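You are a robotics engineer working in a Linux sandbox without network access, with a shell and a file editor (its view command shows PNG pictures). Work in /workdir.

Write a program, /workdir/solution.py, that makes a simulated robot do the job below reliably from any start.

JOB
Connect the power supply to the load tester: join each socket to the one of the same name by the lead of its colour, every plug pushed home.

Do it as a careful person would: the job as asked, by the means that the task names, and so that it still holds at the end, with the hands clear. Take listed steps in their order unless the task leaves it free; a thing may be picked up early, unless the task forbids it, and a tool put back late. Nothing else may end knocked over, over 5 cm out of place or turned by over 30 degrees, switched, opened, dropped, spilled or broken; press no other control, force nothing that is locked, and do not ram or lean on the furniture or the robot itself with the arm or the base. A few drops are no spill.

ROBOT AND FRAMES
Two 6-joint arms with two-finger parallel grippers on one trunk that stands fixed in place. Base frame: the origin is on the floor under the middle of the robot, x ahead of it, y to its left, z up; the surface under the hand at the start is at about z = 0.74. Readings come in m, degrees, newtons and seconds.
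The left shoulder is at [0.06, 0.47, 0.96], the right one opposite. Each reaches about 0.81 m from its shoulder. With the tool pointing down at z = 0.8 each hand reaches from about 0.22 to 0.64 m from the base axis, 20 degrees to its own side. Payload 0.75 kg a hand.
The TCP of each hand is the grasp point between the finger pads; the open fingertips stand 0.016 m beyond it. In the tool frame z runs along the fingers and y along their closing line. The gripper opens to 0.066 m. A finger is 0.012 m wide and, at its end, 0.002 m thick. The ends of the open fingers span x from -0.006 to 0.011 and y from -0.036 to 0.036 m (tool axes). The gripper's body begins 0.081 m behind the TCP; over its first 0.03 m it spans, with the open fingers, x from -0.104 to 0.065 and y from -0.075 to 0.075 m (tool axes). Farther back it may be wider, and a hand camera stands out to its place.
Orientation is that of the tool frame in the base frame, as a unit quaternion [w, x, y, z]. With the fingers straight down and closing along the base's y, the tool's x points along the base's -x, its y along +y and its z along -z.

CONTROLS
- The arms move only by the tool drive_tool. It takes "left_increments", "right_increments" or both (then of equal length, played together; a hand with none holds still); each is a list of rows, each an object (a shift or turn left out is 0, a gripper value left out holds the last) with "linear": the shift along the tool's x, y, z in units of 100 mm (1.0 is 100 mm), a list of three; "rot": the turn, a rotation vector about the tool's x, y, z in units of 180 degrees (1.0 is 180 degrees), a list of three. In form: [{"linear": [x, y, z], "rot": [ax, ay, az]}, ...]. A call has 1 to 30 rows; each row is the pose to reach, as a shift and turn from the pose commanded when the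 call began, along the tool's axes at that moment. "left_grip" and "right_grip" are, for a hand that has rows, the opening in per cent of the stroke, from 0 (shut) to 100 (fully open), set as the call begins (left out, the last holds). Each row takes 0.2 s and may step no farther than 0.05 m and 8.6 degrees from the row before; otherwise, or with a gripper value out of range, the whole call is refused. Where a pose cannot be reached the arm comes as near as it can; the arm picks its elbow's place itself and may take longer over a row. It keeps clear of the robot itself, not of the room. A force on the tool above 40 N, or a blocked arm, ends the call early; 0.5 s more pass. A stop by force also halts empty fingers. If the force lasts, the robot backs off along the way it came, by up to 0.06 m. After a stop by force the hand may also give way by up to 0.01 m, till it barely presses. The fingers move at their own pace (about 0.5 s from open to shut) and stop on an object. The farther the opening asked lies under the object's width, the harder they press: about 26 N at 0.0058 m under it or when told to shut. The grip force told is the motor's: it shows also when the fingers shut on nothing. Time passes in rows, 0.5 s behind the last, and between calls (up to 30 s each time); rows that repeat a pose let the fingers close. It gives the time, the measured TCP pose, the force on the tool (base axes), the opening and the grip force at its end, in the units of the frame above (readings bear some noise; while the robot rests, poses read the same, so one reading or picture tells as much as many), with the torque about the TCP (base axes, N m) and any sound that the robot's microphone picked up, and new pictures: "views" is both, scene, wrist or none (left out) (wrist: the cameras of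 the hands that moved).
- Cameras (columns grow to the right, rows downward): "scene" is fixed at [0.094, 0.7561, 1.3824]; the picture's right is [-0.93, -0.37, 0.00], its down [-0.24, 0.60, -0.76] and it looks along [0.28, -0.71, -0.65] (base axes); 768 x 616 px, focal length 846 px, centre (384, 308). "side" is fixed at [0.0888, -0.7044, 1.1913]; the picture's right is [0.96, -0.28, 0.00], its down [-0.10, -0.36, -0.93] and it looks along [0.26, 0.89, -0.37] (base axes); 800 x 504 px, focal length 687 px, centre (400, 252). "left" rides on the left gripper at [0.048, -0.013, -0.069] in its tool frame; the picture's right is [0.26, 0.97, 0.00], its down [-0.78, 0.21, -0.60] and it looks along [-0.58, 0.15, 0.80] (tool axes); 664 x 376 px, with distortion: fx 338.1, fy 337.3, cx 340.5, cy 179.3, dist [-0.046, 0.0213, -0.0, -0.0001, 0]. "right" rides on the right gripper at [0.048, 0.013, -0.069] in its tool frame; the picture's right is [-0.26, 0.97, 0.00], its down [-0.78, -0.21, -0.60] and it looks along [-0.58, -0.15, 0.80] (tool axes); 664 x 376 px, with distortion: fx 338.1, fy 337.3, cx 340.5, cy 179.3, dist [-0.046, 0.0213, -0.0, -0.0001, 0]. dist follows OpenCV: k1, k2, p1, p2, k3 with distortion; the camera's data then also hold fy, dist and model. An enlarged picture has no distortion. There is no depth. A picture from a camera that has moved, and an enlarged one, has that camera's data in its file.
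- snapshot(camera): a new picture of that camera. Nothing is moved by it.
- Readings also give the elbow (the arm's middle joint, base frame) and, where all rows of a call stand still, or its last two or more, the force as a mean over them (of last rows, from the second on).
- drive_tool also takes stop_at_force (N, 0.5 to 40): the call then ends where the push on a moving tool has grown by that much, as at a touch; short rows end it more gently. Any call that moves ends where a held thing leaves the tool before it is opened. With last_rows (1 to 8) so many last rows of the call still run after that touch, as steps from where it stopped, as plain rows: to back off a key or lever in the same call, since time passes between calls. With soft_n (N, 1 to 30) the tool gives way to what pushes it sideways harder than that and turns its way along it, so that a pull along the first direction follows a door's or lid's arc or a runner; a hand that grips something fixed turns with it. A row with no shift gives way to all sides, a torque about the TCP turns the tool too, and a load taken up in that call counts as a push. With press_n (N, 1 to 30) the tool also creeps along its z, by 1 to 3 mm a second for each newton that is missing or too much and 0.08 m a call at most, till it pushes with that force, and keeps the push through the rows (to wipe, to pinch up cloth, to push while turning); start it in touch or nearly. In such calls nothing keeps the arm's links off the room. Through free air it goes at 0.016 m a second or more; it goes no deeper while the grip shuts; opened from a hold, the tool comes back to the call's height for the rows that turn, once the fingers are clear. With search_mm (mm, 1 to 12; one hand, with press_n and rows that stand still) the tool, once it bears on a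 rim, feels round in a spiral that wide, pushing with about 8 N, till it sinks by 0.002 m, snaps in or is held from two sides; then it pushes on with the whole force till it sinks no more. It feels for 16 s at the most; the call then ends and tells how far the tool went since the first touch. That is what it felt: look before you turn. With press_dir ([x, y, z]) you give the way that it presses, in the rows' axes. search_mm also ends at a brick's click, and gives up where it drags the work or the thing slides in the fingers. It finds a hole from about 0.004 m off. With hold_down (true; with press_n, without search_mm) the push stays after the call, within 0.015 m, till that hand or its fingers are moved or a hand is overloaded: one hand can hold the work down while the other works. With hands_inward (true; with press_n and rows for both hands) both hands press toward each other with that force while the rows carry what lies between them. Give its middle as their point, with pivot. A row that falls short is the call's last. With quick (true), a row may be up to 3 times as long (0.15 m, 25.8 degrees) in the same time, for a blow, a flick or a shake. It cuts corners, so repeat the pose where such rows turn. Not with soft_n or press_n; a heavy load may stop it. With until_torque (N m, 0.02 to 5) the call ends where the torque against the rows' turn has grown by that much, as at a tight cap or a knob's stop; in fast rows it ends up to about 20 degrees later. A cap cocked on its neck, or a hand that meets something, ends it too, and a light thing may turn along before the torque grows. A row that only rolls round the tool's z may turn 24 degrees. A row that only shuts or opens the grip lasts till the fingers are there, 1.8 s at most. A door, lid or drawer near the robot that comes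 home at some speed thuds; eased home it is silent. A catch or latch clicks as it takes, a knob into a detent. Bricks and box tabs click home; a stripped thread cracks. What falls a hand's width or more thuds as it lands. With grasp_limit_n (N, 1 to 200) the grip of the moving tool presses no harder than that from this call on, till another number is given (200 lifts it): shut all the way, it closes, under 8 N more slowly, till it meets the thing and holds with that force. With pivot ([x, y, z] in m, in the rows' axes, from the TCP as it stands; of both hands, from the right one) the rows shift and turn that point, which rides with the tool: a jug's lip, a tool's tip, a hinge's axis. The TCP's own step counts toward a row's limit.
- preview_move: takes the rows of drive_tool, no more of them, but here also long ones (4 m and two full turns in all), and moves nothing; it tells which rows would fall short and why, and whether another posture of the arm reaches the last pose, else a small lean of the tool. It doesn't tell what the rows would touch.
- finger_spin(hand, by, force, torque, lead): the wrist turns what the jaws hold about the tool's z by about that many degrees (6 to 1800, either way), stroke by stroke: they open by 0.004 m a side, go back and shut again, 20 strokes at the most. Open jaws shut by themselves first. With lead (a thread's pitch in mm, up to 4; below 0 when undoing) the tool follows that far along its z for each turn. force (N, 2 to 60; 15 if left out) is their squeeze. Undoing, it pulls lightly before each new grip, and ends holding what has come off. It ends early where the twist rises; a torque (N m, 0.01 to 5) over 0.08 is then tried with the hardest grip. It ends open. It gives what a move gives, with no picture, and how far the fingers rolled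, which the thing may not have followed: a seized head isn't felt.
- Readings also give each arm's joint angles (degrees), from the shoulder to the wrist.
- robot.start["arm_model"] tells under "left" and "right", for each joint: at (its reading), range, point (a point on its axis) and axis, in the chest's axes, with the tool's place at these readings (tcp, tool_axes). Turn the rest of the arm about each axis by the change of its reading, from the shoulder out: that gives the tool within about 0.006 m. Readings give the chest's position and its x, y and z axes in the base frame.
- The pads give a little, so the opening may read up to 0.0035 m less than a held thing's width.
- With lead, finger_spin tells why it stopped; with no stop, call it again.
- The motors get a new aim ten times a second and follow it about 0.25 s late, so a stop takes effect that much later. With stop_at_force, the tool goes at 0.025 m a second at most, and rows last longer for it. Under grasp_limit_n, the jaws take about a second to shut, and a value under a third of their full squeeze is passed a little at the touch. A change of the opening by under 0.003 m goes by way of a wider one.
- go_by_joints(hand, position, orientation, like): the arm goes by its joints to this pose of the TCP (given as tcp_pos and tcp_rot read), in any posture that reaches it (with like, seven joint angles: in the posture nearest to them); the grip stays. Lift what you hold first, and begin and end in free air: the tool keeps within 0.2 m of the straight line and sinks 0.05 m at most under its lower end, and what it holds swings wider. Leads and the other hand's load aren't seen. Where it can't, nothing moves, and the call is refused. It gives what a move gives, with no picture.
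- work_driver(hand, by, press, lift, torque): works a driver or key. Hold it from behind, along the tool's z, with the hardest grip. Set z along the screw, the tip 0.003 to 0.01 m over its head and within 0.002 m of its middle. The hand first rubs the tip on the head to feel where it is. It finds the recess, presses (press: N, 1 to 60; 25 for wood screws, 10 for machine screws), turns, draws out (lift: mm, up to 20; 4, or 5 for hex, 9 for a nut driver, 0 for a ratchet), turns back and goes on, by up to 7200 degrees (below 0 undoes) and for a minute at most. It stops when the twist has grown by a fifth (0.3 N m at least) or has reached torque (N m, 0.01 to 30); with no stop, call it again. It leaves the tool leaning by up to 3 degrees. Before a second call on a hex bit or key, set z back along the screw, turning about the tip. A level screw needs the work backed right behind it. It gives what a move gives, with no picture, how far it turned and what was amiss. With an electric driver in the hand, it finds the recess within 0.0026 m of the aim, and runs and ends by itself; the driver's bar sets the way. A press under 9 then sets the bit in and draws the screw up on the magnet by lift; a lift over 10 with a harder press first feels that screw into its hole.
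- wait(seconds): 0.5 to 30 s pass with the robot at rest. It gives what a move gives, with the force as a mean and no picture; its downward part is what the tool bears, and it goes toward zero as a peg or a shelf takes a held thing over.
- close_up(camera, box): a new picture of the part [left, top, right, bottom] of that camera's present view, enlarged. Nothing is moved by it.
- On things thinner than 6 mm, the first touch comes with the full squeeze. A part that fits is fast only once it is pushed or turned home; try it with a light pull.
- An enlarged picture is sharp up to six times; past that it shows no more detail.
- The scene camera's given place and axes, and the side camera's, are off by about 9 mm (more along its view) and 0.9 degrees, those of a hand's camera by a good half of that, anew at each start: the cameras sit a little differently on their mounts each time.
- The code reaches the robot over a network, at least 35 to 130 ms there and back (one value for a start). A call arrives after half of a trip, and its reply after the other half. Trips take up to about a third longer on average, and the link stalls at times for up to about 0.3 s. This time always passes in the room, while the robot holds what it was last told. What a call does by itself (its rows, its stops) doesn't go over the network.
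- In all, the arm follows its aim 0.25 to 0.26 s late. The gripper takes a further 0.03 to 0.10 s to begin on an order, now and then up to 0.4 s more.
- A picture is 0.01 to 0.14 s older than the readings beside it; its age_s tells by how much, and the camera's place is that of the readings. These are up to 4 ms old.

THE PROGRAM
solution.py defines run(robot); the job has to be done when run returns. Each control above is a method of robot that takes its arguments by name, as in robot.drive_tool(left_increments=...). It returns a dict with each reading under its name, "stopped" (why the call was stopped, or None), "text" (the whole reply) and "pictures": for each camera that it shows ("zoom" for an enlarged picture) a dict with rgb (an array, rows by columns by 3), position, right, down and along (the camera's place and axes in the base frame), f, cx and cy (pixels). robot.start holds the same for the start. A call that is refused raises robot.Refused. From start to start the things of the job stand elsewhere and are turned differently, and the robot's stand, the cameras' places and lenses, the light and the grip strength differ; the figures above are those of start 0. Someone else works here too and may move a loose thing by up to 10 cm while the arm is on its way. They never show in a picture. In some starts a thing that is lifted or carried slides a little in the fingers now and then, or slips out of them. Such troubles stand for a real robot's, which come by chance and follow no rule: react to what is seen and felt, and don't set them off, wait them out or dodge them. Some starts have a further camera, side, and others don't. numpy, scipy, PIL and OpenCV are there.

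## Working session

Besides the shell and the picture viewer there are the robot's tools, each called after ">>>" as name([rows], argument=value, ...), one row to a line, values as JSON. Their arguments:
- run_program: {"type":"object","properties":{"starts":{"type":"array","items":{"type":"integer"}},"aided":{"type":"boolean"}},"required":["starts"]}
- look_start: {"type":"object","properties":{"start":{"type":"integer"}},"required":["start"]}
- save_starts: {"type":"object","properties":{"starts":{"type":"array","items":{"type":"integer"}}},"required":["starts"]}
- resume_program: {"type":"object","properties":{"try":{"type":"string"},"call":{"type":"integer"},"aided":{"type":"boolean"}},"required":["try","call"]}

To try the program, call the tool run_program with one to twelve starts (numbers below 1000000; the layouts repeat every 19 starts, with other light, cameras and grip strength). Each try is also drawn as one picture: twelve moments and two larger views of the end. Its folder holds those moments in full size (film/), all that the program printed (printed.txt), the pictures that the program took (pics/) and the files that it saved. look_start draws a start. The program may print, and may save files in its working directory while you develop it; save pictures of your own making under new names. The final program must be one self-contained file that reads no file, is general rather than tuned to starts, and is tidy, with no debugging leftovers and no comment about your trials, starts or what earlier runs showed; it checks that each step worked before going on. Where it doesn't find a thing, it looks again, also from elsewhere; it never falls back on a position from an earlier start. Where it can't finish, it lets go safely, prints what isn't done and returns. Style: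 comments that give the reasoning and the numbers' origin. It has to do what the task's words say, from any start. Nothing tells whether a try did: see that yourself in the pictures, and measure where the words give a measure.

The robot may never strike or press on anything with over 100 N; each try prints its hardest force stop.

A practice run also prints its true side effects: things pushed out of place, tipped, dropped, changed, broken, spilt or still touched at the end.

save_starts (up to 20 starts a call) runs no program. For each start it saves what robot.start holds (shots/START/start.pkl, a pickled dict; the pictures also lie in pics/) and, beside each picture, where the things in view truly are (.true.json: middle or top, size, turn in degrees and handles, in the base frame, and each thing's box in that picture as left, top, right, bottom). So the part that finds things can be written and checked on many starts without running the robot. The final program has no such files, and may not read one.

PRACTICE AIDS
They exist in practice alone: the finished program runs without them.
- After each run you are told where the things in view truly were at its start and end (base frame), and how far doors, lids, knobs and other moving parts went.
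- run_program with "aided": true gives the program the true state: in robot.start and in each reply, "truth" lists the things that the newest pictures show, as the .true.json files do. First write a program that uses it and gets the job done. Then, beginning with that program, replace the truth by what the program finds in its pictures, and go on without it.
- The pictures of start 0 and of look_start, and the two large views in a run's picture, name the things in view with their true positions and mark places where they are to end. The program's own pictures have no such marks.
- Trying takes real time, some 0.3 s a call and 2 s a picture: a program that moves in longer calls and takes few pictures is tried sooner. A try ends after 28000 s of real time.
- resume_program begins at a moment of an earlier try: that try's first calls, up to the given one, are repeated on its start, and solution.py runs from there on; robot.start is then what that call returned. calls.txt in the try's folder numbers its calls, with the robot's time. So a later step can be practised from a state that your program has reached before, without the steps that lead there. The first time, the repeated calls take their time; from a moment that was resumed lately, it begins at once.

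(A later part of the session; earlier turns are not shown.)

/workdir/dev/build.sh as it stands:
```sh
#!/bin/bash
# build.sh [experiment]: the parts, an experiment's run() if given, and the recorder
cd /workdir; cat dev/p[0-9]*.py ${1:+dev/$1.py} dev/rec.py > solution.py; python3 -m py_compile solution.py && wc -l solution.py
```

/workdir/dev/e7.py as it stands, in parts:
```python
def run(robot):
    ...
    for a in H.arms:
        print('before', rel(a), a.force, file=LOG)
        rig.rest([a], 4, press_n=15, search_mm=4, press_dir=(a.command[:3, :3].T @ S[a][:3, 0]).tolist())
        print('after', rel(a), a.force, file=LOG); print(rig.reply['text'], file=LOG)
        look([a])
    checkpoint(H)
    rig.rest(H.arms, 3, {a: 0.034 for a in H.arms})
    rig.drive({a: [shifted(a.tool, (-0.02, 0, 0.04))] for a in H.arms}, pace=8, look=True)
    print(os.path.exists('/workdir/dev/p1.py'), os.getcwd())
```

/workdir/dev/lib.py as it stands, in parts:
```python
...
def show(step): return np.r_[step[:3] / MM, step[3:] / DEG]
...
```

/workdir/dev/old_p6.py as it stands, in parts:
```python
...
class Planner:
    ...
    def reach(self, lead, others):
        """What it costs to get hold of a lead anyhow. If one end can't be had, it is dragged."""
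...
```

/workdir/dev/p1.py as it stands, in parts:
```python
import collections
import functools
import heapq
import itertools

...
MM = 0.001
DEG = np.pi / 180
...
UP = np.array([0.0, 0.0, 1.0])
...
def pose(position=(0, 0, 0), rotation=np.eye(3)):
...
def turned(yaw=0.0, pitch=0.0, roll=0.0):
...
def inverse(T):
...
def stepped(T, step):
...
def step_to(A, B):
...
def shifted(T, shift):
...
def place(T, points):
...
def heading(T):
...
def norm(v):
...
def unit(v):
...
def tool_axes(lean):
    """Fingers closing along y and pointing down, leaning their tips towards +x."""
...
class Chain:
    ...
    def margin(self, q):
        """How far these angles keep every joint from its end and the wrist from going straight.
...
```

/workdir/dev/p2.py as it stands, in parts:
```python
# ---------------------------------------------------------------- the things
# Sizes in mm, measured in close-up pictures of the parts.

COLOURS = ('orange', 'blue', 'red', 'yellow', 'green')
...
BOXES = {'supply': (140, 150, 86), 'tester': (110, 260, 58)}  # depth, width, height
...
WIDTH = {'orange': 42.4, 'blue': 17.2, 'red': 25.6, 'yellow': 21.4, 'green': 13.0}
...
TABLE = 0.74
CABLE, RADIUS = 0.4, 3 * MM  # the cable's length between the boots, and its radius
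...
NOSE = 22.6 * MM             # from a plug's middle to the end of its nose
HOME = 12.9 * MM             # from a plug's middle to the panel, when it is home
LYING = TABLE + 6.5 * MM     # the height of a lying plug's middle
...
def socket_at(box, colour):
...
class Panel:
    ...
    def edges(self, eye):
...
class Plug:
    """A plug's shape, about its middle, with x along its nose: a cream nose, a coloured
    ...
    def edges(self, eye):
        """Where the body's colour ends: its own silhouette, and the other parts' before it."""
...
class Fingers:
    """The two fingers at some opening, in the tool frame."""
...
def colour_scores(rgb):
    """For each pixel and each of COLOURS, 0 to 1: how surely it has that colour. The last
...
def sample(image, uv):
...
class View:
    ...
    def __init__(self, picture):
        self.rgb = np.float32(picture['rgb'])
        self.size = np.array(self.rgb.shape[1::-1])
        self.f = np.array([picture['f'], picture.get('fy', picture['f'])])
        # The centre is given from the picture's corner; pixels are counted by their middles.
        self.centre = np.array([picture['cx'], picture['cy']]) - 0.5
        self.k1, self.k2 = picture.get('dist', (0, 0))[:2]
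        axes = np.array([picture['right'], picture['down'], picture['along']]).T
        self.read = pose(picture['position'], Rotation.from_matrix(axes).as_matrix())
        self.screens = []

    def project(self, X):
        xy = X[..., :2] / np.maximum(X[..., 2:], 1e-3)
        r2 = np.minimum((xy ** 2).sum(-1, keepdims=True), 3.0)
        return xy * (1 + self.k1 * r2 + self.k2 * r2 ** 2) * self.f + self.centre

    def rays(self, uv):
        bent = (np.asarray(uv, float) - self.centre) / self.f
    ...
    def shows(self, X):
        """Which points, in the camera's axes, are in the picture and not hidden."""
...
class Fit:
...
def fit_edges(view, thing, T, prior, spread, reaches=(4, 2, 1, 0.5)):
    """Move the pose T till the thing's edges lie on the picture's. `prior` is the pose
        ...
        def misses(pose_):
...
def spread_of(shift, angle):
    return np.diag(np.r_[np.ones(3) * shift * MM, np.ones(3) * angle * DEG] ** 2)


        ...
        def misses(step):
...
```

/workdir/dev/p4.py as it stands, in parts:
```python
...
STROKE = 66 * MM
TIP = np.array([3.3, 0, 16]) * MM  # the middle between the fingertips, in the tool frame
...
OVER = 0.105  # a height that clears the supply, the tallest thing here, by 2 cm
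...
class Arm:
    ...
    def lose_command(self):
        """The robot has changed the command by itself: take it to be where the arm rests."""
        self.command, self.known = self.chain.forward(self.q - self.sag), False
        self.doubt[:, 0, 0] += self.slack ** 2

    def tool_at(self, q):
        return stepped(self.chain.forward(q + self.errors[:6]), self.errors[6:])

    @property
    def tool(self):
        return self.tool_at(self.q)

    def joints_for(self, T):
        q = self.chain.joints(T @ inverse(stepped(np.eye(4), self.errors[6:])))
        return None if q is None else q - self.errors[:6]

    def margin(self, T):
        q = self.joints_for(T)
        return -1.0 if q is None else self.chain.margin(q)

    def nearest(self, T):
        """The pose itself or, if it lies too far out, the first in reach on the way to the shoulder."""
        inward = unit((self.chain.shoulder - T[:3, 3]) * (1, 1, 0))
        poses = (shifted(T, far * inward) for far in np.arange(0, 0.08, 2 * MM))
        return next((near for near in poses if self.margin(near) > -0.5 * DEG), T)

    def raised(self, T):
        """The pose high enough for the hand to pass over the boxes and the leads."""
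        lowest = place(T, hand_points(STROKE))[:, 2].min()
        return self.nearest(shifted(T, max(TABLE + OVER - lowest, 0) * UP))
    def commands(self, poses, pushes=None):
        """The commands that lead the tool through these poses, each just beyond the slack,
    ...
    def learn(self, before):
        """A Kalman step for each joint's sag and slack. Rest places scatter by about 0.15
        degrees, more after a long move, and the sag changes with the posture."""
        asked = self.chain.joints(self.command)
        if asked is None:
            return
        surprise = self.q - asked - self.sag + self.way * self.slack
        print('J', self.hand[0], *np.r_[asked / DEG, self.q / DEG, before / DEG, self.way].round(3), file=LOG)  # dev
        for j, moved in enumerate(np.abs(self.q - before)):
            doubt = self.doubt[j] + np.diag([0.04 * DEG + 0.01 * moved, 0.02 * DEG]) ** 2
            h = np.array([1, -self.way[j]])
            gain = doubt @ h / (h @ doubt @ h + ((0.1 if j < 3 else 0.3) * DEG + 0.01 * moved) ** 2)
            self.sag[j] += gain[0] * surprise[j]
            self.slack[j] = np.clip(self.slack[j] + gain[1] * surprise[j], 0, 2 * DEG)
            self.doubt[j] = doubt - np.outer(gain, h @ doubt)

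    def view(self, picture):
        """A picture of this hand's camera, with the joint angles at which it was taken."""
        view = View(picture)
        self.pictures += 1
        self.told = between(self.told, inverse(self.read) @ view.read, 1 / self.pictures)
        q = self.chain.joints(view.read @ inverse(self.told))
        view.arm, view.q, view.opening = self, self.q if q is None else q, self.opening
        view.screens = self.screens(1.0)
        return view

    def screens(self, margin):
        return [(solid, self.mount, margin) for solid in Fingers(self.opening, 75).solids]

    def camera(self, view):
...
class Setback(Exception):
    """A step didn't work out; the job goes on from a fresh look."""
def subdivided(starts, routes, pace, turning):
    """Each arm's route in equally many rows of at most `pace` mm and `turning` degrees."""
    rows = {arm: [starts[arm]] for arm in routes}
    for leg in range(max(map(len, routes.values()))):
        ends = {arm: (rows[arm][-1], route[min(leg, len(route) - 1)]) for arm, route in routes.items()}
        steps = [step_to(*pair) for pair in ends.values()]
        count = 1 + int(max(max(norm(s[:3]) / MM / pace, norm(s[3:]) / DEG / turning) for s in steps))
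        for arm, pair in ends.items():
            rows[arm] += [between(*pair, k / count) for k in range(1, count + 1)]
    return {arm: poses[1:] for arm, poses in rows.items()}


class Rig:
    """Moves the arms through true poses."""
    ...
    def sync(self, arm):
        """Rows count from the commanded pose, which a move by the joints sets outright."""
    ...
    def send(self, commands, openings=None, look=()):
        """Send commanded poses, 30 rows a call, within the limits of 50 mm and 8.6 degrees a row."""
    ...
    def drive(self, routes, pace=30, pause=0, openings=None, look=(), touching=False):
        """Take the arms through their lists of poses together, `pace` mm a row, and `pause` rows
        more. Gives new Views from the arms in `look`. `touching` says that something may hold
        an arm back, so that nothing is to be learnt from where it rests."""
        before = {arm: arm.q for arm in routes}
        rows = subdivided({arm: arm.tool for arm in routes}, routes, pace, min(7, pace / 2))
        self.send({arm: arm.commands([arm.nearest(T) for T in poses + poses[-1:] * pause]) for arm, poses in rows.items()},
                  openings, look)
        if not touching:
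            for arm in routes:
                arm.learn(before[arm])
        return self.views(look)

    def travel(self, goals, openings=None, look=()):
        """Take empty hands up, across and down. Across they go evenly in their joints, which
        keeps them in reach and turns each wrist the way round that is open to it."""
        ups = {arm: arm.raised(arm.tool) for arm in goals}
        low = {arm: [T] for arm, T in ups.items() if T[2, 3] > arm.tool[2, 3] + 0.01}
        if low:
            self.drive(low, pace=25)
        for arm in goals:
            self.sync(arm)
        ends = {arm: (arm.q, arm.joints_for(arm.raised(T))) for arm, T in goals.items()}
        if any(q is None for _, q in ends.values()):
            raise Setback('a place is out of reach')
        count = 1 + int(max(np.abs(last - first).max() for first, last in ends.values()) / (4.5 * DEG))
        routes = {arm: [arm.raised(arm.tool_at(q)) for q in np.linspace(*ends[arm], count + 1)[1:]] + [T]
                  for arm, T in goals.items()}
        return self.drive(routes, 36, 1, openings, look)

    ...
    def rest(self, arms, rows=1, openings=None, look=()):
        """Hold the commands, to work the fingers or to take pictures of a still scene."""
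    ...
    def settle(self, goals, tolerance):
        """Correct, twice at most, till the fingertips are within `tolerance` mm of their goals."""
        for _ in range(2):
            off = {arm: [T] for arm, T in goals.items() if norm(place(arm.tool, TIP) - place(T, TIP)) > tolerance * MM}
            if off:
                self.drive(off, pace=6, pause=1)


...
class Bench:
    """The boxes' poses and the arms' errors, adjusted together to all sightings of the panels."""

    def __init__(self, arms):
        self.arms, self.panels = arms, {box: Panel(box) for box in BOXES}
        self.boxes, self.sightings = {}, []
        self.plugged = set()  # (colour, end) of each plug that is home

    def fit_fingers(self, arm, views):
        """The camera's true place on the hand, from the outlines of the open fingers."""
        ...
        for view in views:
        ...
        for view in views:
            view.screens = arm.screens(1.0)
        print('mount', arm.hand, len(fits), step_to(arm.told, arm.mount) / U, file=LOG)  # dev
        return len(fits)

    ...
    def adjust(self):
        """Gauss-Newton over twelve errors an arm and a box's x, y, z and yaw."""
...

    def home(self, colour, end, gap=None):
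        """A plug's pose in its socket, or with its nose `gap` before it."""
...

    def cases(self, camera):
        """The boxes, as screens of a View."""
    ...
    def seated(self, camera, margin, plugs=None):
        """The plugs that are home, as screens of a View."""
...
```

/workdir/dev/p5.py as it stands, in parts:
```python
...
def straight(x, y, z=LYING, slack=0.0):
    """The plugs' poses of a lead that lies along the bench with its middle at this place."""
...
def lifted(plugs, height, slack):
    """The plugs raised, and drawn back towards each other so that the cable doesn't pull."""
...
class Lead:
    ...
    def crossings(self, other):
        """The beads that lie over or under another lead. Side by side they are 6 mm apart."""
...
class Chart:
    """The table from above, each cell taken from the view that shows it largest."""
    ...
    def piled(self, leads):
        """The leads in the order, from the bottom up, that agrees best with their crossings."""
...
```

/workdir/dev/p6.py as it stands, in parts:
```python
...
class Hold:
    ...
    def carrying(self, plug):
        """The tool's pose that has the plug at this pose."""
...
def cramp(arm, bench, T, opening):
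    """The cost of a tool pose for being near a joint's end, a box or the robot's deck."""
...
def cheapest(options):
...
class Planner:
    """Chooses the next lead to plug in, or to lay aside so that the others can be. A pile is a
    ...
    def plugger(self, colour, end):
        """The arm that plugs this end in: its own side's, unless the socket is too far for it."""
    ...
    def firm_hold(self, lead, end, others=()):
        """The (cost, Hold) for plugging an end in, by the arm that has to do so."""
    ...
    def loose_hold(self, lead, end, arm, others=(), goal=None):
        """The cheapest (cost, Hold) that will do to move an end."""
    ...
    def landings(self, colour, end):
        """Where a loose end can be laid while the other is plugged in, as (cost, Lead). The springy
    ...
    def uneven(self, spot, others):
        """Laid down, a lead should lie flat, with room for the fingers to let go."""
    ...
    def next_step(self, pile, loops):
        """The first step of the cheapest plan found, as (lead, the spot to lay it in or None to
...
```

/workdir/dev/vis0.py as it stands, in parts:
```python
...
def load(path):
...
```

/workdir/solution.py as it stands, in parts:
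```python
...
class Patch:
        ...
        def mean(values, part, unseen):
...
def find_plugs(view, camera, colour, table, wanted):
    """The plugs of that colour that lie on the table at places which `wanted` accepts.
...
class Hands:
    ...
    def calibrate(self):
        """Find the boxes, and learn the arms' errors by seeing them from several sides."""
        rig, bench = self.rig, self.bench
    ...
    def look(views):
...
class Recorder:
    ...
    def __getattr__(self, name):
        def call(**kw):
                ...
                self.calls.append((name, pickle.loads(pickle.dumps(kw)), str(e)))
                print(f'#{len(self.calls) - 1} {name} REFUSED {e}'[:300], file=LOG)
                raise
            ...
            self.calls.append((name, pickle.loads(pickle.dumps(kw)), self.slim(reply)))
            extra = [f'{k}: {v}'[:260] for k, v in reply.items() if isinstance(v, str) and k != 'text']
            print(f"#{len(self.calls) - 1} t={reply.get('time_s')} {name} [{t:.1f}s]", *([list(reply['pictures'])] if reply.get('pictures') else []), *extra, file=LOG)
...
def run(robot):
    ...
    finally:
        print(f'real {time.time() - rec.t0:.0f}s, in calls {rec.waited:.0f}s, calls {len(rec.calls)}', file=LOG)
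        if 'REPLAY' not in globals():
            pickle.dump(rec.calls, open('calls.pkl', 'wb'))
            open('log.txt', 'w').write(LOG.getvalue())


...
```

```bash
cd /workdir; python3 - <<'E'
s=open('dev/p4.py').read()
s=s.replace('''    rows = {arm: [starts[arm]] for arm in routes}
''','''    routes = {arm: np.reshape(route, (-1, 4, 4)) for arm, route in routes.items()}
    rows = {arm: [starts[arm]] for arm in routes}
''')
s=s.replace('"""Take the arms through their lists of poses together,','"""Take the arms to a pose each, or through lists of poses, together,')
s=s.replace("low = {arm: [T] for arm, T in ups","low = {arm: T for arm, T in ups").replace("off = {arm: [T] for arm, T in goals","off = {arm: T for arm, T in goals")
s=s.replace("""        print('J', self.hand[0], *np.r_[asked / DEG, self.q / DEG, before / DEG, self.way].round(3), file=LOG)  # dev
""","")
open('dev/p4.py','w').write(s)
E
cat > dev/p7.py <<'E'


# ---------------------------------------------------------------- looking

class Eyes:
    """What the hands' cameras find out. The fixed cameras are too far off to be of use."""

    def __init__(self, rig, bench):
        self.rig, self.bench, self.arms = rig, bench, rig.arms

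    def look_at(self, targets, R, distance, opening=STROKE):
        """Take a picture of each arm's target, with the tool turned as R has it for that arm.
        The target shows just beyond the fingertips. What is out of reach is left out."""
        goals = {}
        for arm, target in targets.items():
            eye = arm.mount[:3, 3]
            sight = eye + unit(np.array([9, 0, 25]) * MM - eye) * distance
            goals[arm] = arm.nearest(pose(target - R[arm] @ sight, R[arm]))
        goals = {arm: T for arm, T in goals.items() if arm.margin(T) > -0.5 * DEG}
        return list(self.rig.travel(goals, dict.fromkeys(goals, opening), look=goals).values()) if goals else []

    def face(self, aside, yaw, lean, roll, distance):
        """Each arm looks at its own side's panel."""
        targets = {arm: place(self.bench.boxes[box], (0, aside, 0.035)) for arm, box in zip(self.arms, BOXES)}
        return self.look_at(targets, dict.fromkeys(targets, turned(yaw * DEG, 0, roll * DEG) @ tool_axes(lean * DEG)), distance)

    def calibrate(self):
        """Find the boxes, and learn the arms' errors by seeing them from several sides."""
        rig, bench = self.rig, self.bench
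        for arm in self.arms:
            rig.sync(arm)
        first = rig.rest(self.arms, 3, dict.fromkeys(self.arms, STROKE), look=self.arms)
        for arm in self.arms:
            bench.fit_fingers(arm, [first[arm]])
        views, bench.sightings = [], []

        def search(new):
            for view in new:
                views.append(view)
                bench.search(view)

        # Sweep along the far half of what the arms reach, till both boxes have shown.
        for aside in (0, 0.09, -0.09, 0.18, -0.18):
            targets = {arm: (0.49, y + aside, TABLE + 0.03) for arm, y in zip(self.arms, (0.2, -0.07))}
            search(self.look_at(targets, dict.fromkeys(targets, tool_axes(28 * DEG)), 0.28))
            if len(bench.boxes) == 2:
                break
        else:
            raise Setback('the supply and the tester are not both in sight')
        # Seeing the other arm's box too ties the two arms' frames together.
        for stance in ((0, 0, 15, 0, 0.22), (0.13, 30, 24, 0, 0.26), (0, 28, 22, 8, 0.22), (0, 25, 36, -10, 0.19),
                       (0, -5, 30, 0, 0.19), (0, -25, 36, 10, 0.21), (-0.12, -28, 20, -8, 0.25)):
            search(self.face(*stance))
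        for arm in self.arms:
            bench.fit_fingers(arm, [first[arm]] + [view for view in views if view.arm is arm])
        bench.adjust()
        print('sightings', collections.Counter((arm.hand, box) for arm, _, box, _ in bench.sightings), file=LOG)  # dev
        # With the errors roughly known, panels that were only partly in view count as well.
        bench.sightings = []
        for view, box in itertools.product(views, BOXES):
            bench.sight(view, box, (5, 3, 1.5, 0.7))
        bench.adjust()
        print('sightings', collections.Counter((arm.hand, box) for arm, _, box, _ in bench.sightings), np.sort(bench.misfits)[-4:], file=LOG)  # dev
        print('boxes', *(np.r_[T[:3, 3] / MM, heading(T) / DEG] for T in bench.boxes.values()), file=LOG)  # dev

    def screen(self, view, margin=1.0):
        """Mask the fingers, the boxes and the plugs that are home. Gives the camera's pose."""
        camera = view.arm.camera(view)
        view.screens = view.fingers(margin) + self.bench.cases(camera) + self.bench.seated(camera, 1.5 * margin)
        return camera

    def plugs_in(self, view, colour, near=None):
        """The loose plugs in a view as (worth, pose); with `near`, only those about that pose."""
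        camera, found = self.screen(view), []

        def wanted(point):
            return 0.1 < point[0] < 0.7 and (near is None or norm(point - near[:3, 3]) < 0.04)

        for fit in find_plugs(view, camera, colour, TABLE, wanted):
            whole = len(Plug(colour).edges(inverse(fit.T)[:3, 3]).points)
            print('  plug', view.arm.hand, colour, (camera @ fit.T)[:3, 3] / MM, round(fit.likeness, 2), fit.found, fit.expected, whole, file=LOG)  # dev
            if fit.likeness > 0.55 and fit.share > 0.5 and fit.found > 0.4 * whole:
                found.append((fit.likeness + fit.found / whole - norm(fit.T[:3, 3]), camera @ fit.T))
        return found

    def overview(self, aside):
        """Three pictures a hand. Between them they leave nothing hidden behind the fingers."""
        views, sides = [], dict(zip(self.arms, (1, -1)))
        for depth, apart, lean, yaw, opening in ((0.28, 0.16, -18, -15, STROKE), (0.24, 0.24, -18, 0, STROKE), (0.24, 0.2, 0, -15, 0)):
            targets = {arm: (self.bench.wall - depth, self.bench.middle + aside + side * apart, TABLE) for arm, side in sides.items()}
            views += self.look_at(targets, {arm: turned(side * yaw * DEG) @ tool_axes(lean * DEG) for arm, side in sides.items()},
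                                  0.31, opening)
        return views

    def survey(self):
        """Look the table over. Gives the leads that aren't fully plugged in, from the bottom up."""
        bench, views = self.bench, []
        sighted = {colour: [] for colour in COLOURS if bench.open_ends(colour)}

        def search(new):
            views.extend(new)
            for view, colour in itertools.product(new, sighted):
                sighted[colour] += self.plugs_in(view, colour)

        def loose(colour):
            """The clearest plugs that one cable can join."""
            plugs = [bench.home(colour, end) for end in (0, 1) if (colour, end) in bench.plugged]
            for _, T in sorted(sighted[colour], key=lambda item: -item[0]):
                if len(plugs) < 2 and all(0.025 < norm(T[:3, 3] - other[:3, 3]) < CABLE + 0.07 for other in plugs):
                    plugs.append(T)
            return plugs

        def pile():
            for view in views:
                self.screen(view, 2.0)
            chart, leads = Chart(views, (0.14, bench.middle - 0.45), (0.46, 0.9)), []
            for colour in filter(loose, sighted):
                ends, plugs = bench.open_ends(colour), loose(colour)
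                if len(ends) == 2:
                    leads.append(chart.lead(colour, plugs))
                else:
                    leads.append(chart.lead(colour, plugs[::-1], ends[0] if len(plugs) == 2 else 1 - ends[0]))
            self.chart = chart  # dev
            return chart.piled(leads)

        for aside in (0, 0.08, -0.08):
            search(self.overview(aside))
            if all(map(loose, sighted)):
                break
        leads = pile()
        unseen = [(self.arms[end], lead.plugs[end]) for lead in leads for end in (0, 1) if not lead.found[end]]
        for arm, T in unseen:
            self.rig.travel({other: bench.aside(other) for other in self.arms if other is not arm})
            search(self.look_at({arm: T[:3, 3]}, {arm: tool_axes(-12 * DEG)}, 0.22))
        return pile() if unseen else leads

    def refit(self, view, hold):
        """Move a Hold to where its plug or cable shows now. Tells whether it does show."""
        station, before = hold.station, hold.T
        if station.on_plug:
            found = self.plugs_in(view, hold.colour, hold.T)
            if found:
                hold.T = max(found, key=lambda item: item[0])[1] @ inverse(station.plug)
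            print('refit', view.arm.hand, len(found), step_to(before, hold.T) / U, file=LOG)  # dev
            return bool(found)
        along, across = np.arange(-24, 25, 2) * MM, np.arange(-25, 25.1, 0.5) * MM
        grid = np.stack(np.meshgrid(along, across, [1.5 * RADIUS], indexing='ij'), -1)[:, :, 0]
        X = place(inverse(self.screen(view)) @ hold.T, grid)
        tint = colour_scores(sample(view.rgb, view.project(X)))[..., COLOURS.index(hold.colour)] * view.shows(X)
        whole = np.abs(tint.sum(1) * 0.5 * MM - 2.2 * RADIUS) < RADIUS
        if whole.sum() >= 8:
            slope, offset = np.polyfit(along[whole], tint[whole] @ across / tint[whole].sum(1), 1)
            hold.T = hold.T @ pose((0, offset, 0), turned(np.arctan(slope)))
        print('refit cable', view.arm.hand, whole.sum(), np.median(tint.sum(1)) / 2, step_to(before, hold.T) / U, file=LOG)  # dev
        return whole.sum() >= 8

    def see_grip(self, view, hold):
        """Measure how a held plug sits. It can only slide and tip between the fingers; if it
        isn't where it was, it has done so, and the search is widened."""
        arm, plug = view.arm, Plug(hold.colour)
        view.screens, prior, best = view.fingers(0.0), inverse(arm.mount) @ hold.grip, None
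        for wide in (1, 3):
            spread = np.diag([2 * MM * wide, 0.3 * MM, 1.5 * MM * wide, 0.7 * DEG, 3 * DEG * wide, 0.7 * DEG]) ** 2
            fit = fit_edges(view, plug, prior, prior, spread, (8, 5, 3, 1.5, 0.8, 0.5)[-3 - wide:])
            best = fit if best is None or fit.found > 1.2 * best.found else best
            if best.share > 0.7:
                break
        print('held', arm.hand, best.found, best.expected, step_to(prior, best.T) / U, 'tip', place(inverse(arm.mount @ best.T), TIP) / MM, 'lean', round(np.arctan2(*(arm.mount @ best.T)[[2, 0], 0] * (1, -1)) / DEG, 1), file=LOG)  # dev
        SHOWN.append((view, [best]))  # dev
        if best.share > 0.45:
            hold.grip = arm.mount @ best.T
        view.screens = view.fingers(1.0) + [(part, inverse(best.T), 0.6) for part in plug.parts]

    def see_socket(self, view, hold):
        """The held plug's socket, as this picture shows it beside that plug."""
        self.see_grip(view, hold)
        view.screens += self.bench.seated(view.arm.camera(view), 1.2)
        box = list(BOXES)[hold.end]
        panel, fit = self.bench.sight(view, box)
        print('socket', fit.found, fit.expected, step_to(self.bench.boxes[box], panel) / U, file=LOG)  # dev
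        SHOWN[-1][1].append(fit)  # dev
        return panel @ pose(socket_at(box, hold.colour))

    def inspect(self):
        """How far each plug that should be home stands out of its socket; None where no picture
        shows it there."""
        bench, seen = self.bench, collections.defaultdict(list)
        for yaw in (18, -18):
            for view in self.face(0, yaw, 22, 0, 0.23):
                camera, end = view.arm.camera(view), self.arms.index(view.arm)
                box = list(BOXES)[end]
                view.screens = view.fingers(1.0) + bench.seated(camera, 1.2)
                panel, fit = bench.sight(view, box)
                SHOWN.append((view, [fit]))  # dev
                camera = bench.boxes[box] @ inverse(panel) @ camera
                for plug in (plug for plug in bench.plugged if plug[1] == end):
                    view.screens = view.fingers(1.0) + bench.cases(camera) + bench.seated(camera, 1.0, bench.plugged - {plug})
                    home = inverse(camera) @ bench.home(*plug)
                    fit = fit_edges(view, Plug(plug[0]), home, home, spread_of((4, 0.4, 0.4), 1), (5, 3, 1.5, 0.7))
                    SHOWN[-1][1].append(fit)  # dev
                    print('inspect', plug, fit.found, fit.expected, step_to(home, fit.T) / U, file=LOG)  # dev
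                    if fit.share > 0.3 and fit.found > 10:
                        seen[plug].append((fit.found, -step_to(home, fit.T)[0]))
        return {plug: max(seen[plug])[1] if seen[plug] else None for plug in bench.plugged}


# ---------------------------------------------------------------- handling

# A held plug meets its socket best when aimed 2 mm high and 0.4 mm to the arm's own side, as the
# wrist gives way at the touch. The socket's chamfer takes about 1.5 mm; after a miss the aim
# goes round by that much.
AIMS = np.array([(0, 0), (0, 1), (1, 0.5), (-1, 0.5), (0, -1.2), (1.5, 1.5), (-1.5, -0.5)]) + (0.4, 2.0)
# Sideways pushes, in N, that rock a plug past the edges it catches on.
ROCKING = 2.5 * np.array([(1, 0), (1, 1), (-1, 1), (-1, -1), (1, -1), (0, 0)])


class Hands:
    """Taking up, carrying, laying down and plugging in."""

    def __init__(self, rig, bench, eyes):
        self.rig, self.bench, self.eyes = rig, bench, eyes

    @property
    def holds(self):
        return [arm.hold for arm in self.rig.arms if arm.hold]

    def check(self):
        """Each hand has to read the width of what it holds, less what the pads give."""
        for hold in self.holds:
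            if not -4.5 * MM < hold.arm.opening - hold.station.width < 1.5 * MM:
                raise Setback(f'the {hold.arm.hand} hand has no proper hold on the {hold.colour} lead')

    def take(self, holds):
        """Grasp a lead. Two looks on the way down make up for the arms' errors, and show
        whether it has been moved meanwhile."""
        rig, arms = self.rig, [hold.arm for hold in holds]

        def backed(distance):
            return {hold.arm: hold.backed(distance) for hold in holds}

        # Wide fingers hide less of the plug, but there isn't always room for them.
        wide = {hold.arm: max(opening for opening in hold.opening + np.array([0, 7, 14]) * MM if opening == hold.opening
                              or cramp(hold.arm, self.bench, hold.backed(0.018), opening) < HOPELESS) for hold in holds}
        views = rig.travel({**{arm: self.bench.aside(arm) for arm in rig.arms}, **backed(0.045)}, wide, look=arms)
        far = [self.eyes.refit(views[hold.arm], hold) for hold in holds]
        views = rig.drive(backed(0.018), 12, 1, look=arms)
        near = [self.eyes.refit(views[hold.arm], hold) for hold in holds]
        if not np.logical_or(far, near).all():
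            raise Setback(f'the {holds[0].colour} lead is not where it was')
        rig.drive(backed(0.015), 6, 1, {hold.arm: hold.opening for hold in holds})
        rig.settle(backed(0.015), 1.5)
        on_plugs = {hold.arm: hold.backed(0) for hold in holds if hold.station.on_plug}
        rig.drive(backed(0), 5, 1, touching=len(on_plugs) < len(holds))
        rig.settle(on_plugs, 1.2)
        for hold in holds:
            print('down', hold.arm.hand, step_to(hold.backed(0), hold.arm.tool) / U, place(hold.arm.tool, TIP) / MM, hold.arm.force, file=LOG)  # dev
            hold.arm.hold = hold
        rig.rest(arms, 3, dict.fromkeys(arms, 0))
        for hold in holds:
            # The fingers centre the plug and square it up; the rest is as it lay.
            step = step_to(hold.grip, inverse(hold.arm.tool) @ hold.T @ hold.station.plug)
            hold.grip = stepped(hold.grip, step * (1, 0, 1, 0, 1, 0))
            print('shut', hold.arm.hand, round(hold.arm.opening / MM, 1), step / U, file=LOG)  # dev
        self.check()

    def carry(self, *legs, pace=20, touching=False, look=()):
        """Take the held plugs through the legs, each a pose for either end of the lead."""
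        routes = {hold.arm: [hold.carrying(leg[hold.end]) for leg in legs] for hold in self.holds}
        views = self.rig.drive(routes, pace, 1, look=look, touching=touching)
        self.check()
        return views

    def plugs(self):
        """Where the held plugs are; an end that isn't held is given the other's pose."""
        return [self.holds[0].plug, self.holds[-1].plug]

    def let_go(self, holds, room=0.0):
        """Open, and draw the fingers back the way they came."""
        arms = [hold.arm for hold in holds]
        self.rig.rest(arms, 3, {hold.arm: max(hold.opening, hold.arm.opening + 5 * MM) + room for hold in holds})
        for arm in arms:
            arm.hold = None
        self.rig.drive({arm: arm.tool @ pose((0, 0, -0.045)) for arm in arms}, 12)

    def lay_down(self, spot):
        """Lower the lead, from above that spot, and let go."""
        self.carry(lifted(spot.plugs, 0.012, 4 * MM), pace=12)
        self.carry(lifted(spot.plugs, 0, 2 * MM), pace=4, touching=True)
        self.let_go(self.holds, 4 * MM)

    def plug_in(self, hold):
        """Steer a plug by sight to just before its socket, then push till its latch snaps."""
        rig, arm, side = self.rig, hold.arm, 1 - 2 * self.rig.arms.index(hold.arm)
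        socket = self.bench.home(hold.colour, hold.end) @ pose((HOME, 0, 0))

        def at(*point):
            """The tool's pose that has the plug's nose at this point of the socket, in mm."""
            return hold.carrying(socket @ pose(np.array(point) * MM - (NOSE, 0, 0)))

        def nose():
            return place(inverse(socket) @ hold.plug, (NOSE, 0, 0)) / MM

        def push(points, forces):
            rig.send({arm: arm.commands([at(*point) for point in points], np.array(forces, float) @ socket[:3, :3].T)})
            print('push', np.array(forces[-1]), nose(), arm.force, rig.snapped, file=LOG)  # dev
            self.check()

        def press(y, z):
            """Touch, and push harder step by step as long as the plug goes in. Its nose reads
            below 0.3 mm on the rim and above 5 mm at the latch. Gives the last force."""
            push([(x, y, z) for x in (-0.5, 0, 0.3, 0.5, 0.5)], [(force, 0, 0) for force in (0, 1.5, 4, 7, 7)])
            depths, force = [nose()[0]], 7
            while not rig.snapped and force < 31:
                force += 2
                push([nose() + (1.2 if depths[-1] < 1 else 2.5, 0, 0)] * len(ROCKING), [(force, *way) for way in ROCKING])
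                depths.append(nose()[0])
                if depths[-1] < 0.3 or len(depths) > 3 and depths[-1] < min(4, depths[-3] + 0.3):
                    break
            return force

        for y, z in AIMS * (side, 1):
            for gap in (18, 8):
                socket = self.eyes.see_socket(rig.drive({arm: at(-gap, y, z)}, 5, 1, look=[arm])[arm], hold)
                print('nose', nose(), file=LOG)  # dev
                self.check()
                if cramp(arm, self.bench, hold.carrying(self.bench.home(hold.colour, hold.end)), hold.station.width) >= HOPELESS:
                    raise Setback(f'the {hold.colour} plug has slid in the fingers')
            for gap in (4.5, 1.8):
                rig.drive({arm: at(-gap, y, z)}, 2, 1)
            print('try', hold.colour, hold.end, y, z, nose(), file=LOG)  # dev
            rig.snapped = False
            force = press(y, z)
            if rig.snapped:
                self.bench.plugged.add((hold.colour, hold.end))
            # Ease off first: the sprung arm would jump once it is free.
            push([nose()] * 5, [(force * share, 0, 0) for share in (0.7, 0.4, 0.2, 0, 0)])
            if rig.snapped:
                socket = self.eyes.see_socket(rig.views([arm])[arm], hold); print('HOME', hold.colour, hold.end, arm.hand, force, nose(), file=LOG)  # dev
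                return self.let_go([hold])
            push([nose() - (back, 0, 0) for back in (1, 2.5, 4)], [(-1, 0, 0)] * 3)
            rig.drive({arm: at(-14, y, z)}, 4, touching=True)
        raise Setback(f'the {hold.colour} plug does not go in')
E
cat > dev/p8.py <<'E'


# ---------------------------------------------------------------- the job

CARRY = 0.06  # the height for moving a lead over the others: its middle sags by up to 4 cm
SLACK = 8 * MM


class Job:
    """Looks, plans and does one step at a time. A setback only leads to the next look."""

    def __init__(self, robot):
        self.rig = Rig(robot)
        self.arms, self.bench = self.rig.arms, Bench(self.rig.arms)
        self.eyes = Eyes(self.rig, self.bench)
        self.hands = Hands(self.rig, self.bench, self.eyes)
        self.planner = None
        self.lead, self.others, self.loops = None, (), ()  # the lead in hand, all the rest, and those plugged in

    def step(self):
        """Do the next thing. Tells whether the job is done."""
        bench = self.bench
        if not self.planner:
            self.eyes.calibrate()
            self.planner = Planner(self.arms, bench)
        if not any(map(bench.open_ends, COLOURS)):
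            return self.verify()
        pile = self.eyes.survey()
        self.loops = tuple(self.planner.loops[colour] for colour in COLOURS if not bench.open_ends(colour))
        note_survey(self, pile)  # dev
        begun = [lead for lead in pile if len(bench.open_ends(lead.colour)) == 1]
        step = (begun[0], None) if begun else self.planner.next_step(pile, self.loops)
        if not step:
            raise Setback('a lead is nowhere to be seen')
        self.lead, spot = step
        self.others = tuple(lead for lead in pile if lead is not self.lead) + self.loops
        note_plan(self, begun, spot)  # dev
        if begun:
            self.complete(*bench.open_ends(self.lead.colour))
        elif spot:
            self.shift(spot)
        else:
            self.connect()
        return False

    def take(self, options):
        """Take the lead by these (cost, Hold) and lift it. From under a loop it has first to
        come away from the panels, where the plugs leave only 2 cm beneath them."""
        holds = [hold for _, hold in options]
        print('TAKE', *[(h.arm.hand, round(float(c), 2), 'plug' if h.station.on_plug else 'cable', h.station.plug[:3, 3] / MM, Rotation.from_matrix(h.hand[:3, :3] @ tool_axes(0).T).as_euler('ZXY', True)) for c, h in options], file=LOG)  # dev
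        if max(cost for cost, _ in options) >= HOPELESS:
            raise Setback(f'there is no way to take hold of the {self.lead.colour} lead')
        # Noted as misses beforehand, since any step from here on may fail.
        self.planner.misses += [(hold.colour, hold.T[:3, 3]) for hold in holds]
        self.hands.take(holds)
        plugs = self.hands.plugs()
        self.hands.carry(lifted(plugs, 0.025, SLACK * 0.7), pace=8)
        limit = self.bench.wall - 0.08 if self.crossed() else np.inf
        self.hands.carry([shifted(T, (min(limit - T[0, 3], 0), 0, 0)) for T in lifted(plugs, CARRY, SLACK)], pace=12)
        del self.planner.misses[-len(holds):]

    def crossed(self):
        """The loops that the lead runs under."""
        return [loop for loop in self.loops if len(self.lead.crossings(loop)) and len(self.bench.open_ends(self.lead.colour)) == 2]

    def shift(self, spot):
        """Lay the lead in another lane; with one hand, if the other can't get at its end."""
        options = [self.planner.loose_hold(self.lead, end, arm, self.others, spot) for end, arm in enumerate(self.arms)]
        self.planner.shifts[self.lead.colour] += 1
        self.take([option for option in options if option[0] < 3.0] or [cheapest(options)])
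        self.hands.carry(lifted(spot.plugs, CARRY, SLACK))
        self.hands.lay_down(spot)

    def present(self, landing=None):
        """Bring the held plugs, high over the loops, before their sockets; or one over its landing."""
        colour, over, there = self.lead.colour, [], []
        for end, arm in enumerate(self.arms):
            laid = landing and self.planner.plugger(colour, end) is not arm
            T = landing.plugs[end] if laid else self.bench.home(colour, end, 0.035)
            over.append(shifted(T, (TABLE + OVER - T[2, 3]) * UP))
            there.append(shifted(T, CARRY * UP) if laid else self.bench.home(colour, end, 0.022))
        up = [shifted(T, (TABLE + OVER - T[2, 3]) * UP) for T in lifted(self.hands.plugs(), 0, SLACK / 2)]
        self.hands.carry(up, over)
        self.hands.carry(there, pace=15)

    def connect(self):
        """Take both ends and plug them in, one after the other. Where the tester's socket is too
        far for the right arm, that lays its end down within the left arm's reach."""
        planner, lead, landing, options = self.planner, self.lead, None, []
        for end, arm in enumerate(self.arms):
            if planner.plugger(lead.colour, end) is arm:
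                options.append(planner.firm_hold(lead, end, self.others))
            else:
                landing = planner.landing(lead.colour, end, self.others)[1]
                options.append(planner.loose_hold(lead, end, arm, self.others, landing))
        self.take(options)
        if self.crossed():
            apex = min(loop.cable[:, 0].min() for loop in self.crossed())
            middle = np.mean([T[1, 3] for T in self.hands.plugs()])
            self.hands.carry(straight(apex - 0.025, middle, LYING + CARRY, SLACK))
        self.present(landing)
        for hold in self.hands.holds:
            if planner.plugger(lead.colour, hold.end) is hold.arm:
                self.hands.plug_in(hold)
        if landing:
            self.hands.lay_down(landing)

    def complete(self, end):
        """Plug in the second end of a lead, or first lay it where that can be done."""
        planner, lead = self.planner, self.lead
        firm = planner.firm_hold(lead, end, self.others)
        cost, landing = planner.landing(lead.colour, end, self.others)
        loose = cheapest(planner.loose_hold(lead, end, arm, self.others, landing) for arm in self.arms)
        if firm[0] < 1 + cost + loose[0]:
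            self.take([firm])
            self.present()
            self.hands.plug_in(firm[1])
        else:
            self.take([loose])
            self.hands.carry(lifted(landing.plugs, CARRY, 0))
            self.hands.lay_down(landing)

    def verify(self):
        """Look at all ten plugs. One that has come out is looked for again."""
        gaps = self.eyes.inspect()
        print('GAPS', {plug: gap and round(gap / MM, 1) for plug, gap in sorted(gaps.items())}, file=LOG)  # dev
        return True

    def refuge(self):
        """The nearest good place to lay down the lead in hand."""
        planner, colour = self.planner, self.lead.colour
        ends = self.bench.open_ends(colour)
        spots = planner.spots(colour) + [self.lead] if len(ends) == 2 else [lead for _, lead in planner.landings(colour, *ends)]
        return min(spots, key=lambda spot: planner.uneven(spot, self.others) + sum(
            cramp(hold.arm, self.bench, hold.carrying(spot.plugs[hold.end]), hold.opening)
            + 8 * norm(hold.plug[:3, 3] - spot.plugs[hold.end][:3, 3]) for hold in self.hands.holds))

    def unload(self):
        """Put down what the hands still hold."""
        hands = self.hands
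        for hold in hands.holds:
            # A plug that has slid may still hang in the fingers by its boot or cable.
            hold.station = copy.copy(hold.station)
            hold.station.width = hold.arm.opening
        loose = [hold for hold in hands.holds if hold.arm.opening < 1.5 * MM or hold.plug[2, 3] < LYING + 8 * MM
                 or (hold.colour, hold.end) in self.bench.plugged]
        if loose:
            hands.let_go(loose)
        if not hands.holds:
            return
        spot, plugs = self.refuge(), hands.plugs()
        if any(norm((hold.plug - spot.plugs[hold.end])[:2, 3]) > 0.02 for hold in hands.holds):
            # Straight back first, in case a nose is in its socket.
            back = [T @ pose((-0.02 * (T[0, 0] > 0.8), 0, 0)) for T in plugs]
            hands.carry(back, pace=4, touching=True)
            hands.carry([shifted(T, max(LYING + CARRY - T[2, 3], 0) * UP) for T in back], lifted(spot.plugs, CARRY, SLACK))
        hands.lay_down(spot)

    def recover(self):
        """Get the hands free. The robot may report a slip a move late, hence the repeats."""
        for _ in range(3):
            try:
                return self.unload()
            except Setback as setback:
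                print(f'While letting go: {setback}.')
        for hold in self.hands.holds:
            with contextlib.suppress(Setback):
                self.rig.drive({hold.arm: shifted(hold.arm.tool, (LYING + 0.01 - hold.plug[2, 3]) * UP)}, 8, touching=True)
            with contextlib.suppress(Setback):
                self.hands.let_go([hold])


def run(robot):
    job = Job(robot)
    if 'RESUME' in globals(): job = restore(RESUME, robot)  # dev
    # Five leads, a few laid aside and a few handed over take a dozen steps; the rest is for setbacks.
    for count in range(STEPS):
        try:
            checkpoint(job)  # dev
            if job.step():
                break
        except Setback as setback:
            print('SETBACK', setback, file=LOG); note_setback(job)  # dev
            print(f'Setback: {setback}.')
            job.recover()
    with contextlib.suppress(Setback):
        job.rig.travel({arm: job.bench.aside(arm) if job.planner else arm.raised(arm.tool) for arm in job.arms})
    missing = [f'{colour} at the {list(BOXES)[end]}' for colour in COLOURS for end in job.bench.open_ends(colour)]
    print('Not plugged in: ' + ', '.join(missing) if missing else 'All ten plugs are home.')
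    note_end(job)  # dev
E
python3 - <<'E'
s=open('/workdir/dev/p1.py').read()
s=s.replace("import collections\n","import collections\nimport contextlib\nimport copy\n")
open('/workdir/dev/p1.py','w').write(s)
s=open('/workdir/dev/p4.py').read()
s=s.replace('''        view.arm, view.q, view.opening = self, self.q if q is None else q, self.opening
        view.screens = self.screens(1.0)
        return view

    def screens(self, margin):
        return [(solid, self.mount, margin) for solid in Fingers(self.opening, 75).solids]
''','''        view.arm, view.q, view.opening = self, self.q if q is None else q, self.opening
        view.screens = view.fingers(1.0)
        return view
''')
s=s.replace("view.screens = arm.screens(1.0)","view.screens = view.fingers(1.0)")
s=s.replace('''    def home(self, colour, end, gap=None):''','''    @property
    def middle(self):
        return np.mean([T[1, 3] for T in self.boxes.values()])

    def aside(self, arm):
        """Where an idle hand waits: high up, beyond the outer side of its own box."""
        box, side = (('supply', 1), ('tester', -1))[self.arms.index(arm)]
        y = self.boxes[box][1, 3] + side * (BOXES[box][1] / 2 * MM + 0.1)
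        return pose((self.wall - 0.19, y, TABLE + 0.2), tool_axes(0))

    def open_ends(self, colour):
        return [end for end in (0, 1) if (colour, end) not in self.plugged]

    def home(self, colour, end, gap=None):''')
open('/workdir/dev/p4.py','w').write(s)
s=open('/workdir/dev/p2.py').read()
s=s.replace('''        self.screens = []

''','''        self.screens = []
        self.arm = self.q = self.opening = None  # whose camera took it, at what joint angles and opening

    def fingers(self, margin):
        """The hand's own fingers, as screens."""
        return [(solid, self.arm.mount, margin) for solid in Fingers(self.opening, 75).solids]

''')
s=s.replace("np.r_[np.ones(3) * shift * MM,","np.r_[np.ones(3) * shift * MM,")
open('/workdir/dev/p2.py','w').write(s)
E
cat > dev/rec.py <<'E'


import io, pickle, traceback, time, os
LOG = io.StringIO()
SHOWN = collections.deque(maxlen=None if 'REPLAY' in globals() else 2)
U = np.r_[[MM] * 3, [DEG] * 3]
np.set_printoptions(precision=1, suppress=True, linewidth=220)
STORY = []


class Recorder:
    def __init__(self, robot):
        self.robot, self.start, self.Refused = robot, robot.start, robot.Refused
        self.calls = [('start', {}, self.slim(robot.start))]
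        self.waited, self.t0 = 0.0, time.time()
        self.truth = None

    def slim(self, reply):
        out = dict(reply)
        out['pictures'] = {k: {a: b for a, b in p.items() if a != 'rgb'} for k, p in (reply.get('pictures') or {}).items()}
        return out

    def __getattr__(self, name):
        def call(**kw):
            t = time.time()
            try:
                reply = getattr(self.robot, name)(**kw)
            except self.Refused as e:
                self.calls.append((name, pickle.loads(pickle.dumps(kw)), str(e)))
                print(f'#{len(self.calls) - 1} {name} REFUSED {e}'[:300], file=LOG)
                raise
            t = time.time() - t
            self.waited += t
            self.calls.append((name, pickle.loads(pickle.dumps(kw)), self.slim(reply)))
            extra = [f'{k}: {v}'[:200] for k, v in reply.items() if isinstance(v, str) and k != 'text' and not k.startswith('stopped in')]
            print(f"#{len(self.calls) - 1} t={reply.get('time_s')} {name[:5]}", *([list(reply['pictures'])] if reply.get('pictures') else []), *extra, file=LOG)
            return reply
        return call


class _Saver(pickle.Pickler):
    def persistent_id(self, obj):
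        if isinstance(obj, type) and globals().get(obj.__name__) is obj and obj.__module__ == __name__:
            return obj.__name__
        if isinstance(obj, Recorder):
            return '*robot'


def checkpoint(job, tag=''):
    if 'REPLAY' not in globals():
        job.eyes.chart = None
        with open(f'cp_{len(job.rig.robot.calls) - 1:03d}{tag}.pkl', 'wb') as f:
            _Saver(f).dump(job)
        open('log.txt', 'w').write(LOG.getvalue())


def restore(path, robot):
    class Loader(pickle.Unpickler):
        def persistent_load(self, name):
            return robot if name == '*robot' else globals()[name]
    return Loader(open(path, 'rb')).load()


def note_survey(job, pile):
    job.pile = pile
    for lead in pile:
        print('LEAD', lead.colour, lead.found, *(np.r_[T[:3, 3] / MM, Rotation.from_matrix(T[:3, :3]).as_euler('ZYX', True)] for T in lead.plugs), file=LOG)


def note_plan(job, begun, spot):
    n, ch = len(job.rig.robot.calls) - 1, job.eyes.chart
    word = job.lead.colour[0] + ('+' if begun else '>' if spot else '')
    STORY.append(f'{word}@{n}')
    cost, plan = (0, ()) if begun else job.planner.last
    print('PLAN', word, round(float(cost), 2), [s[0].colour[0] + ('>' if s[1] else '') for s in plan if s], spot and spot.plugs[0][:2, 3] / MM, file=LOG)
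    if 'REPLAY' in globals():
        return
    im = cv2.resize(np.uint8(ch.rgb)[::-1, ::-1, ::-1], None, fx=1.3, fy=1.3); h, w = im.shape[:2]
    px = lambda p: np.int32(np.c_[w - ((p[:, 1] - ch.corner[1]) / ch.CELL + 0.5) * 1.3, h - ((p[:, 0] - ch.corner[0]) / ch.CELL + 0.5) * 1.3] * 8)
    for l in job.pile:
        cv2.polylines(im, [px(l.cable)], False, (255, 255, 255), 1, cv2.LINE_AA, 3)
        for T, f in zip(l.plugs, l.found):
            cv2.polylines(im, [px(place(T, np.array([(-13, -1, 0), (22, -1, 0), (22, 1, 0), (-13, 1, 0)]) * MM * (1, WIDTH[l.colour] / 2, 1)))], True, (255, 255, 0) if f else (255, 0, 255), 1, cv2.LINE_AA, 3)
    if spot: cv2.polylines(im, [px(spot.cable)], False, (255, 0, 255), 1, cv2.LINE_AA, 3)
    cv2.putText(im, f'#{n} {word}', (5, 18), 0, 0.6, (0, 255, 255), 2)
    cv2.imwrite(f'chart_{n:03d}.jpg', im)


def note_setback(job):
    STORY.append(f'!{len(job.rig.robot.calls) - 1}')


def note_end(job):
    print(' '.join(STORY), 't', job.rig.reply['time_s'])


STEPS = 22
_run = run


def run(robot):
    rec = Recorder(robot)
    try:
        _run(rec)
    except Exception:
        print(' '.join(STORY), traceback.format_exc()[-1200:])
    finally:
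        print(f'real {time.time() - rec.t0:.0f}s, in calls {rec.waited:.0f}s, calls {len(rec.calls)}', file=LOG)
        if 'REPLAY' not in globals():
            pickle.dump(rec.calls, open('calls.pkl', 'wb'))
            open('log.txt', 'w').write(LOG.getvalue())
E
sed -i 's/np.r_\[np.ones(3) \* shift \* MM, np.ones(3) \* angle \* DEG\]/np.r_[np.ones(3) * shift * MM, np.ones(3) * angle * DEG]/' dev/p2.py; bash dev/build.sh; python3 -m pyflakes solution.py 2>&1 | head
```

```text
1996 solution.py
python3.13: No module named pyflakes
```

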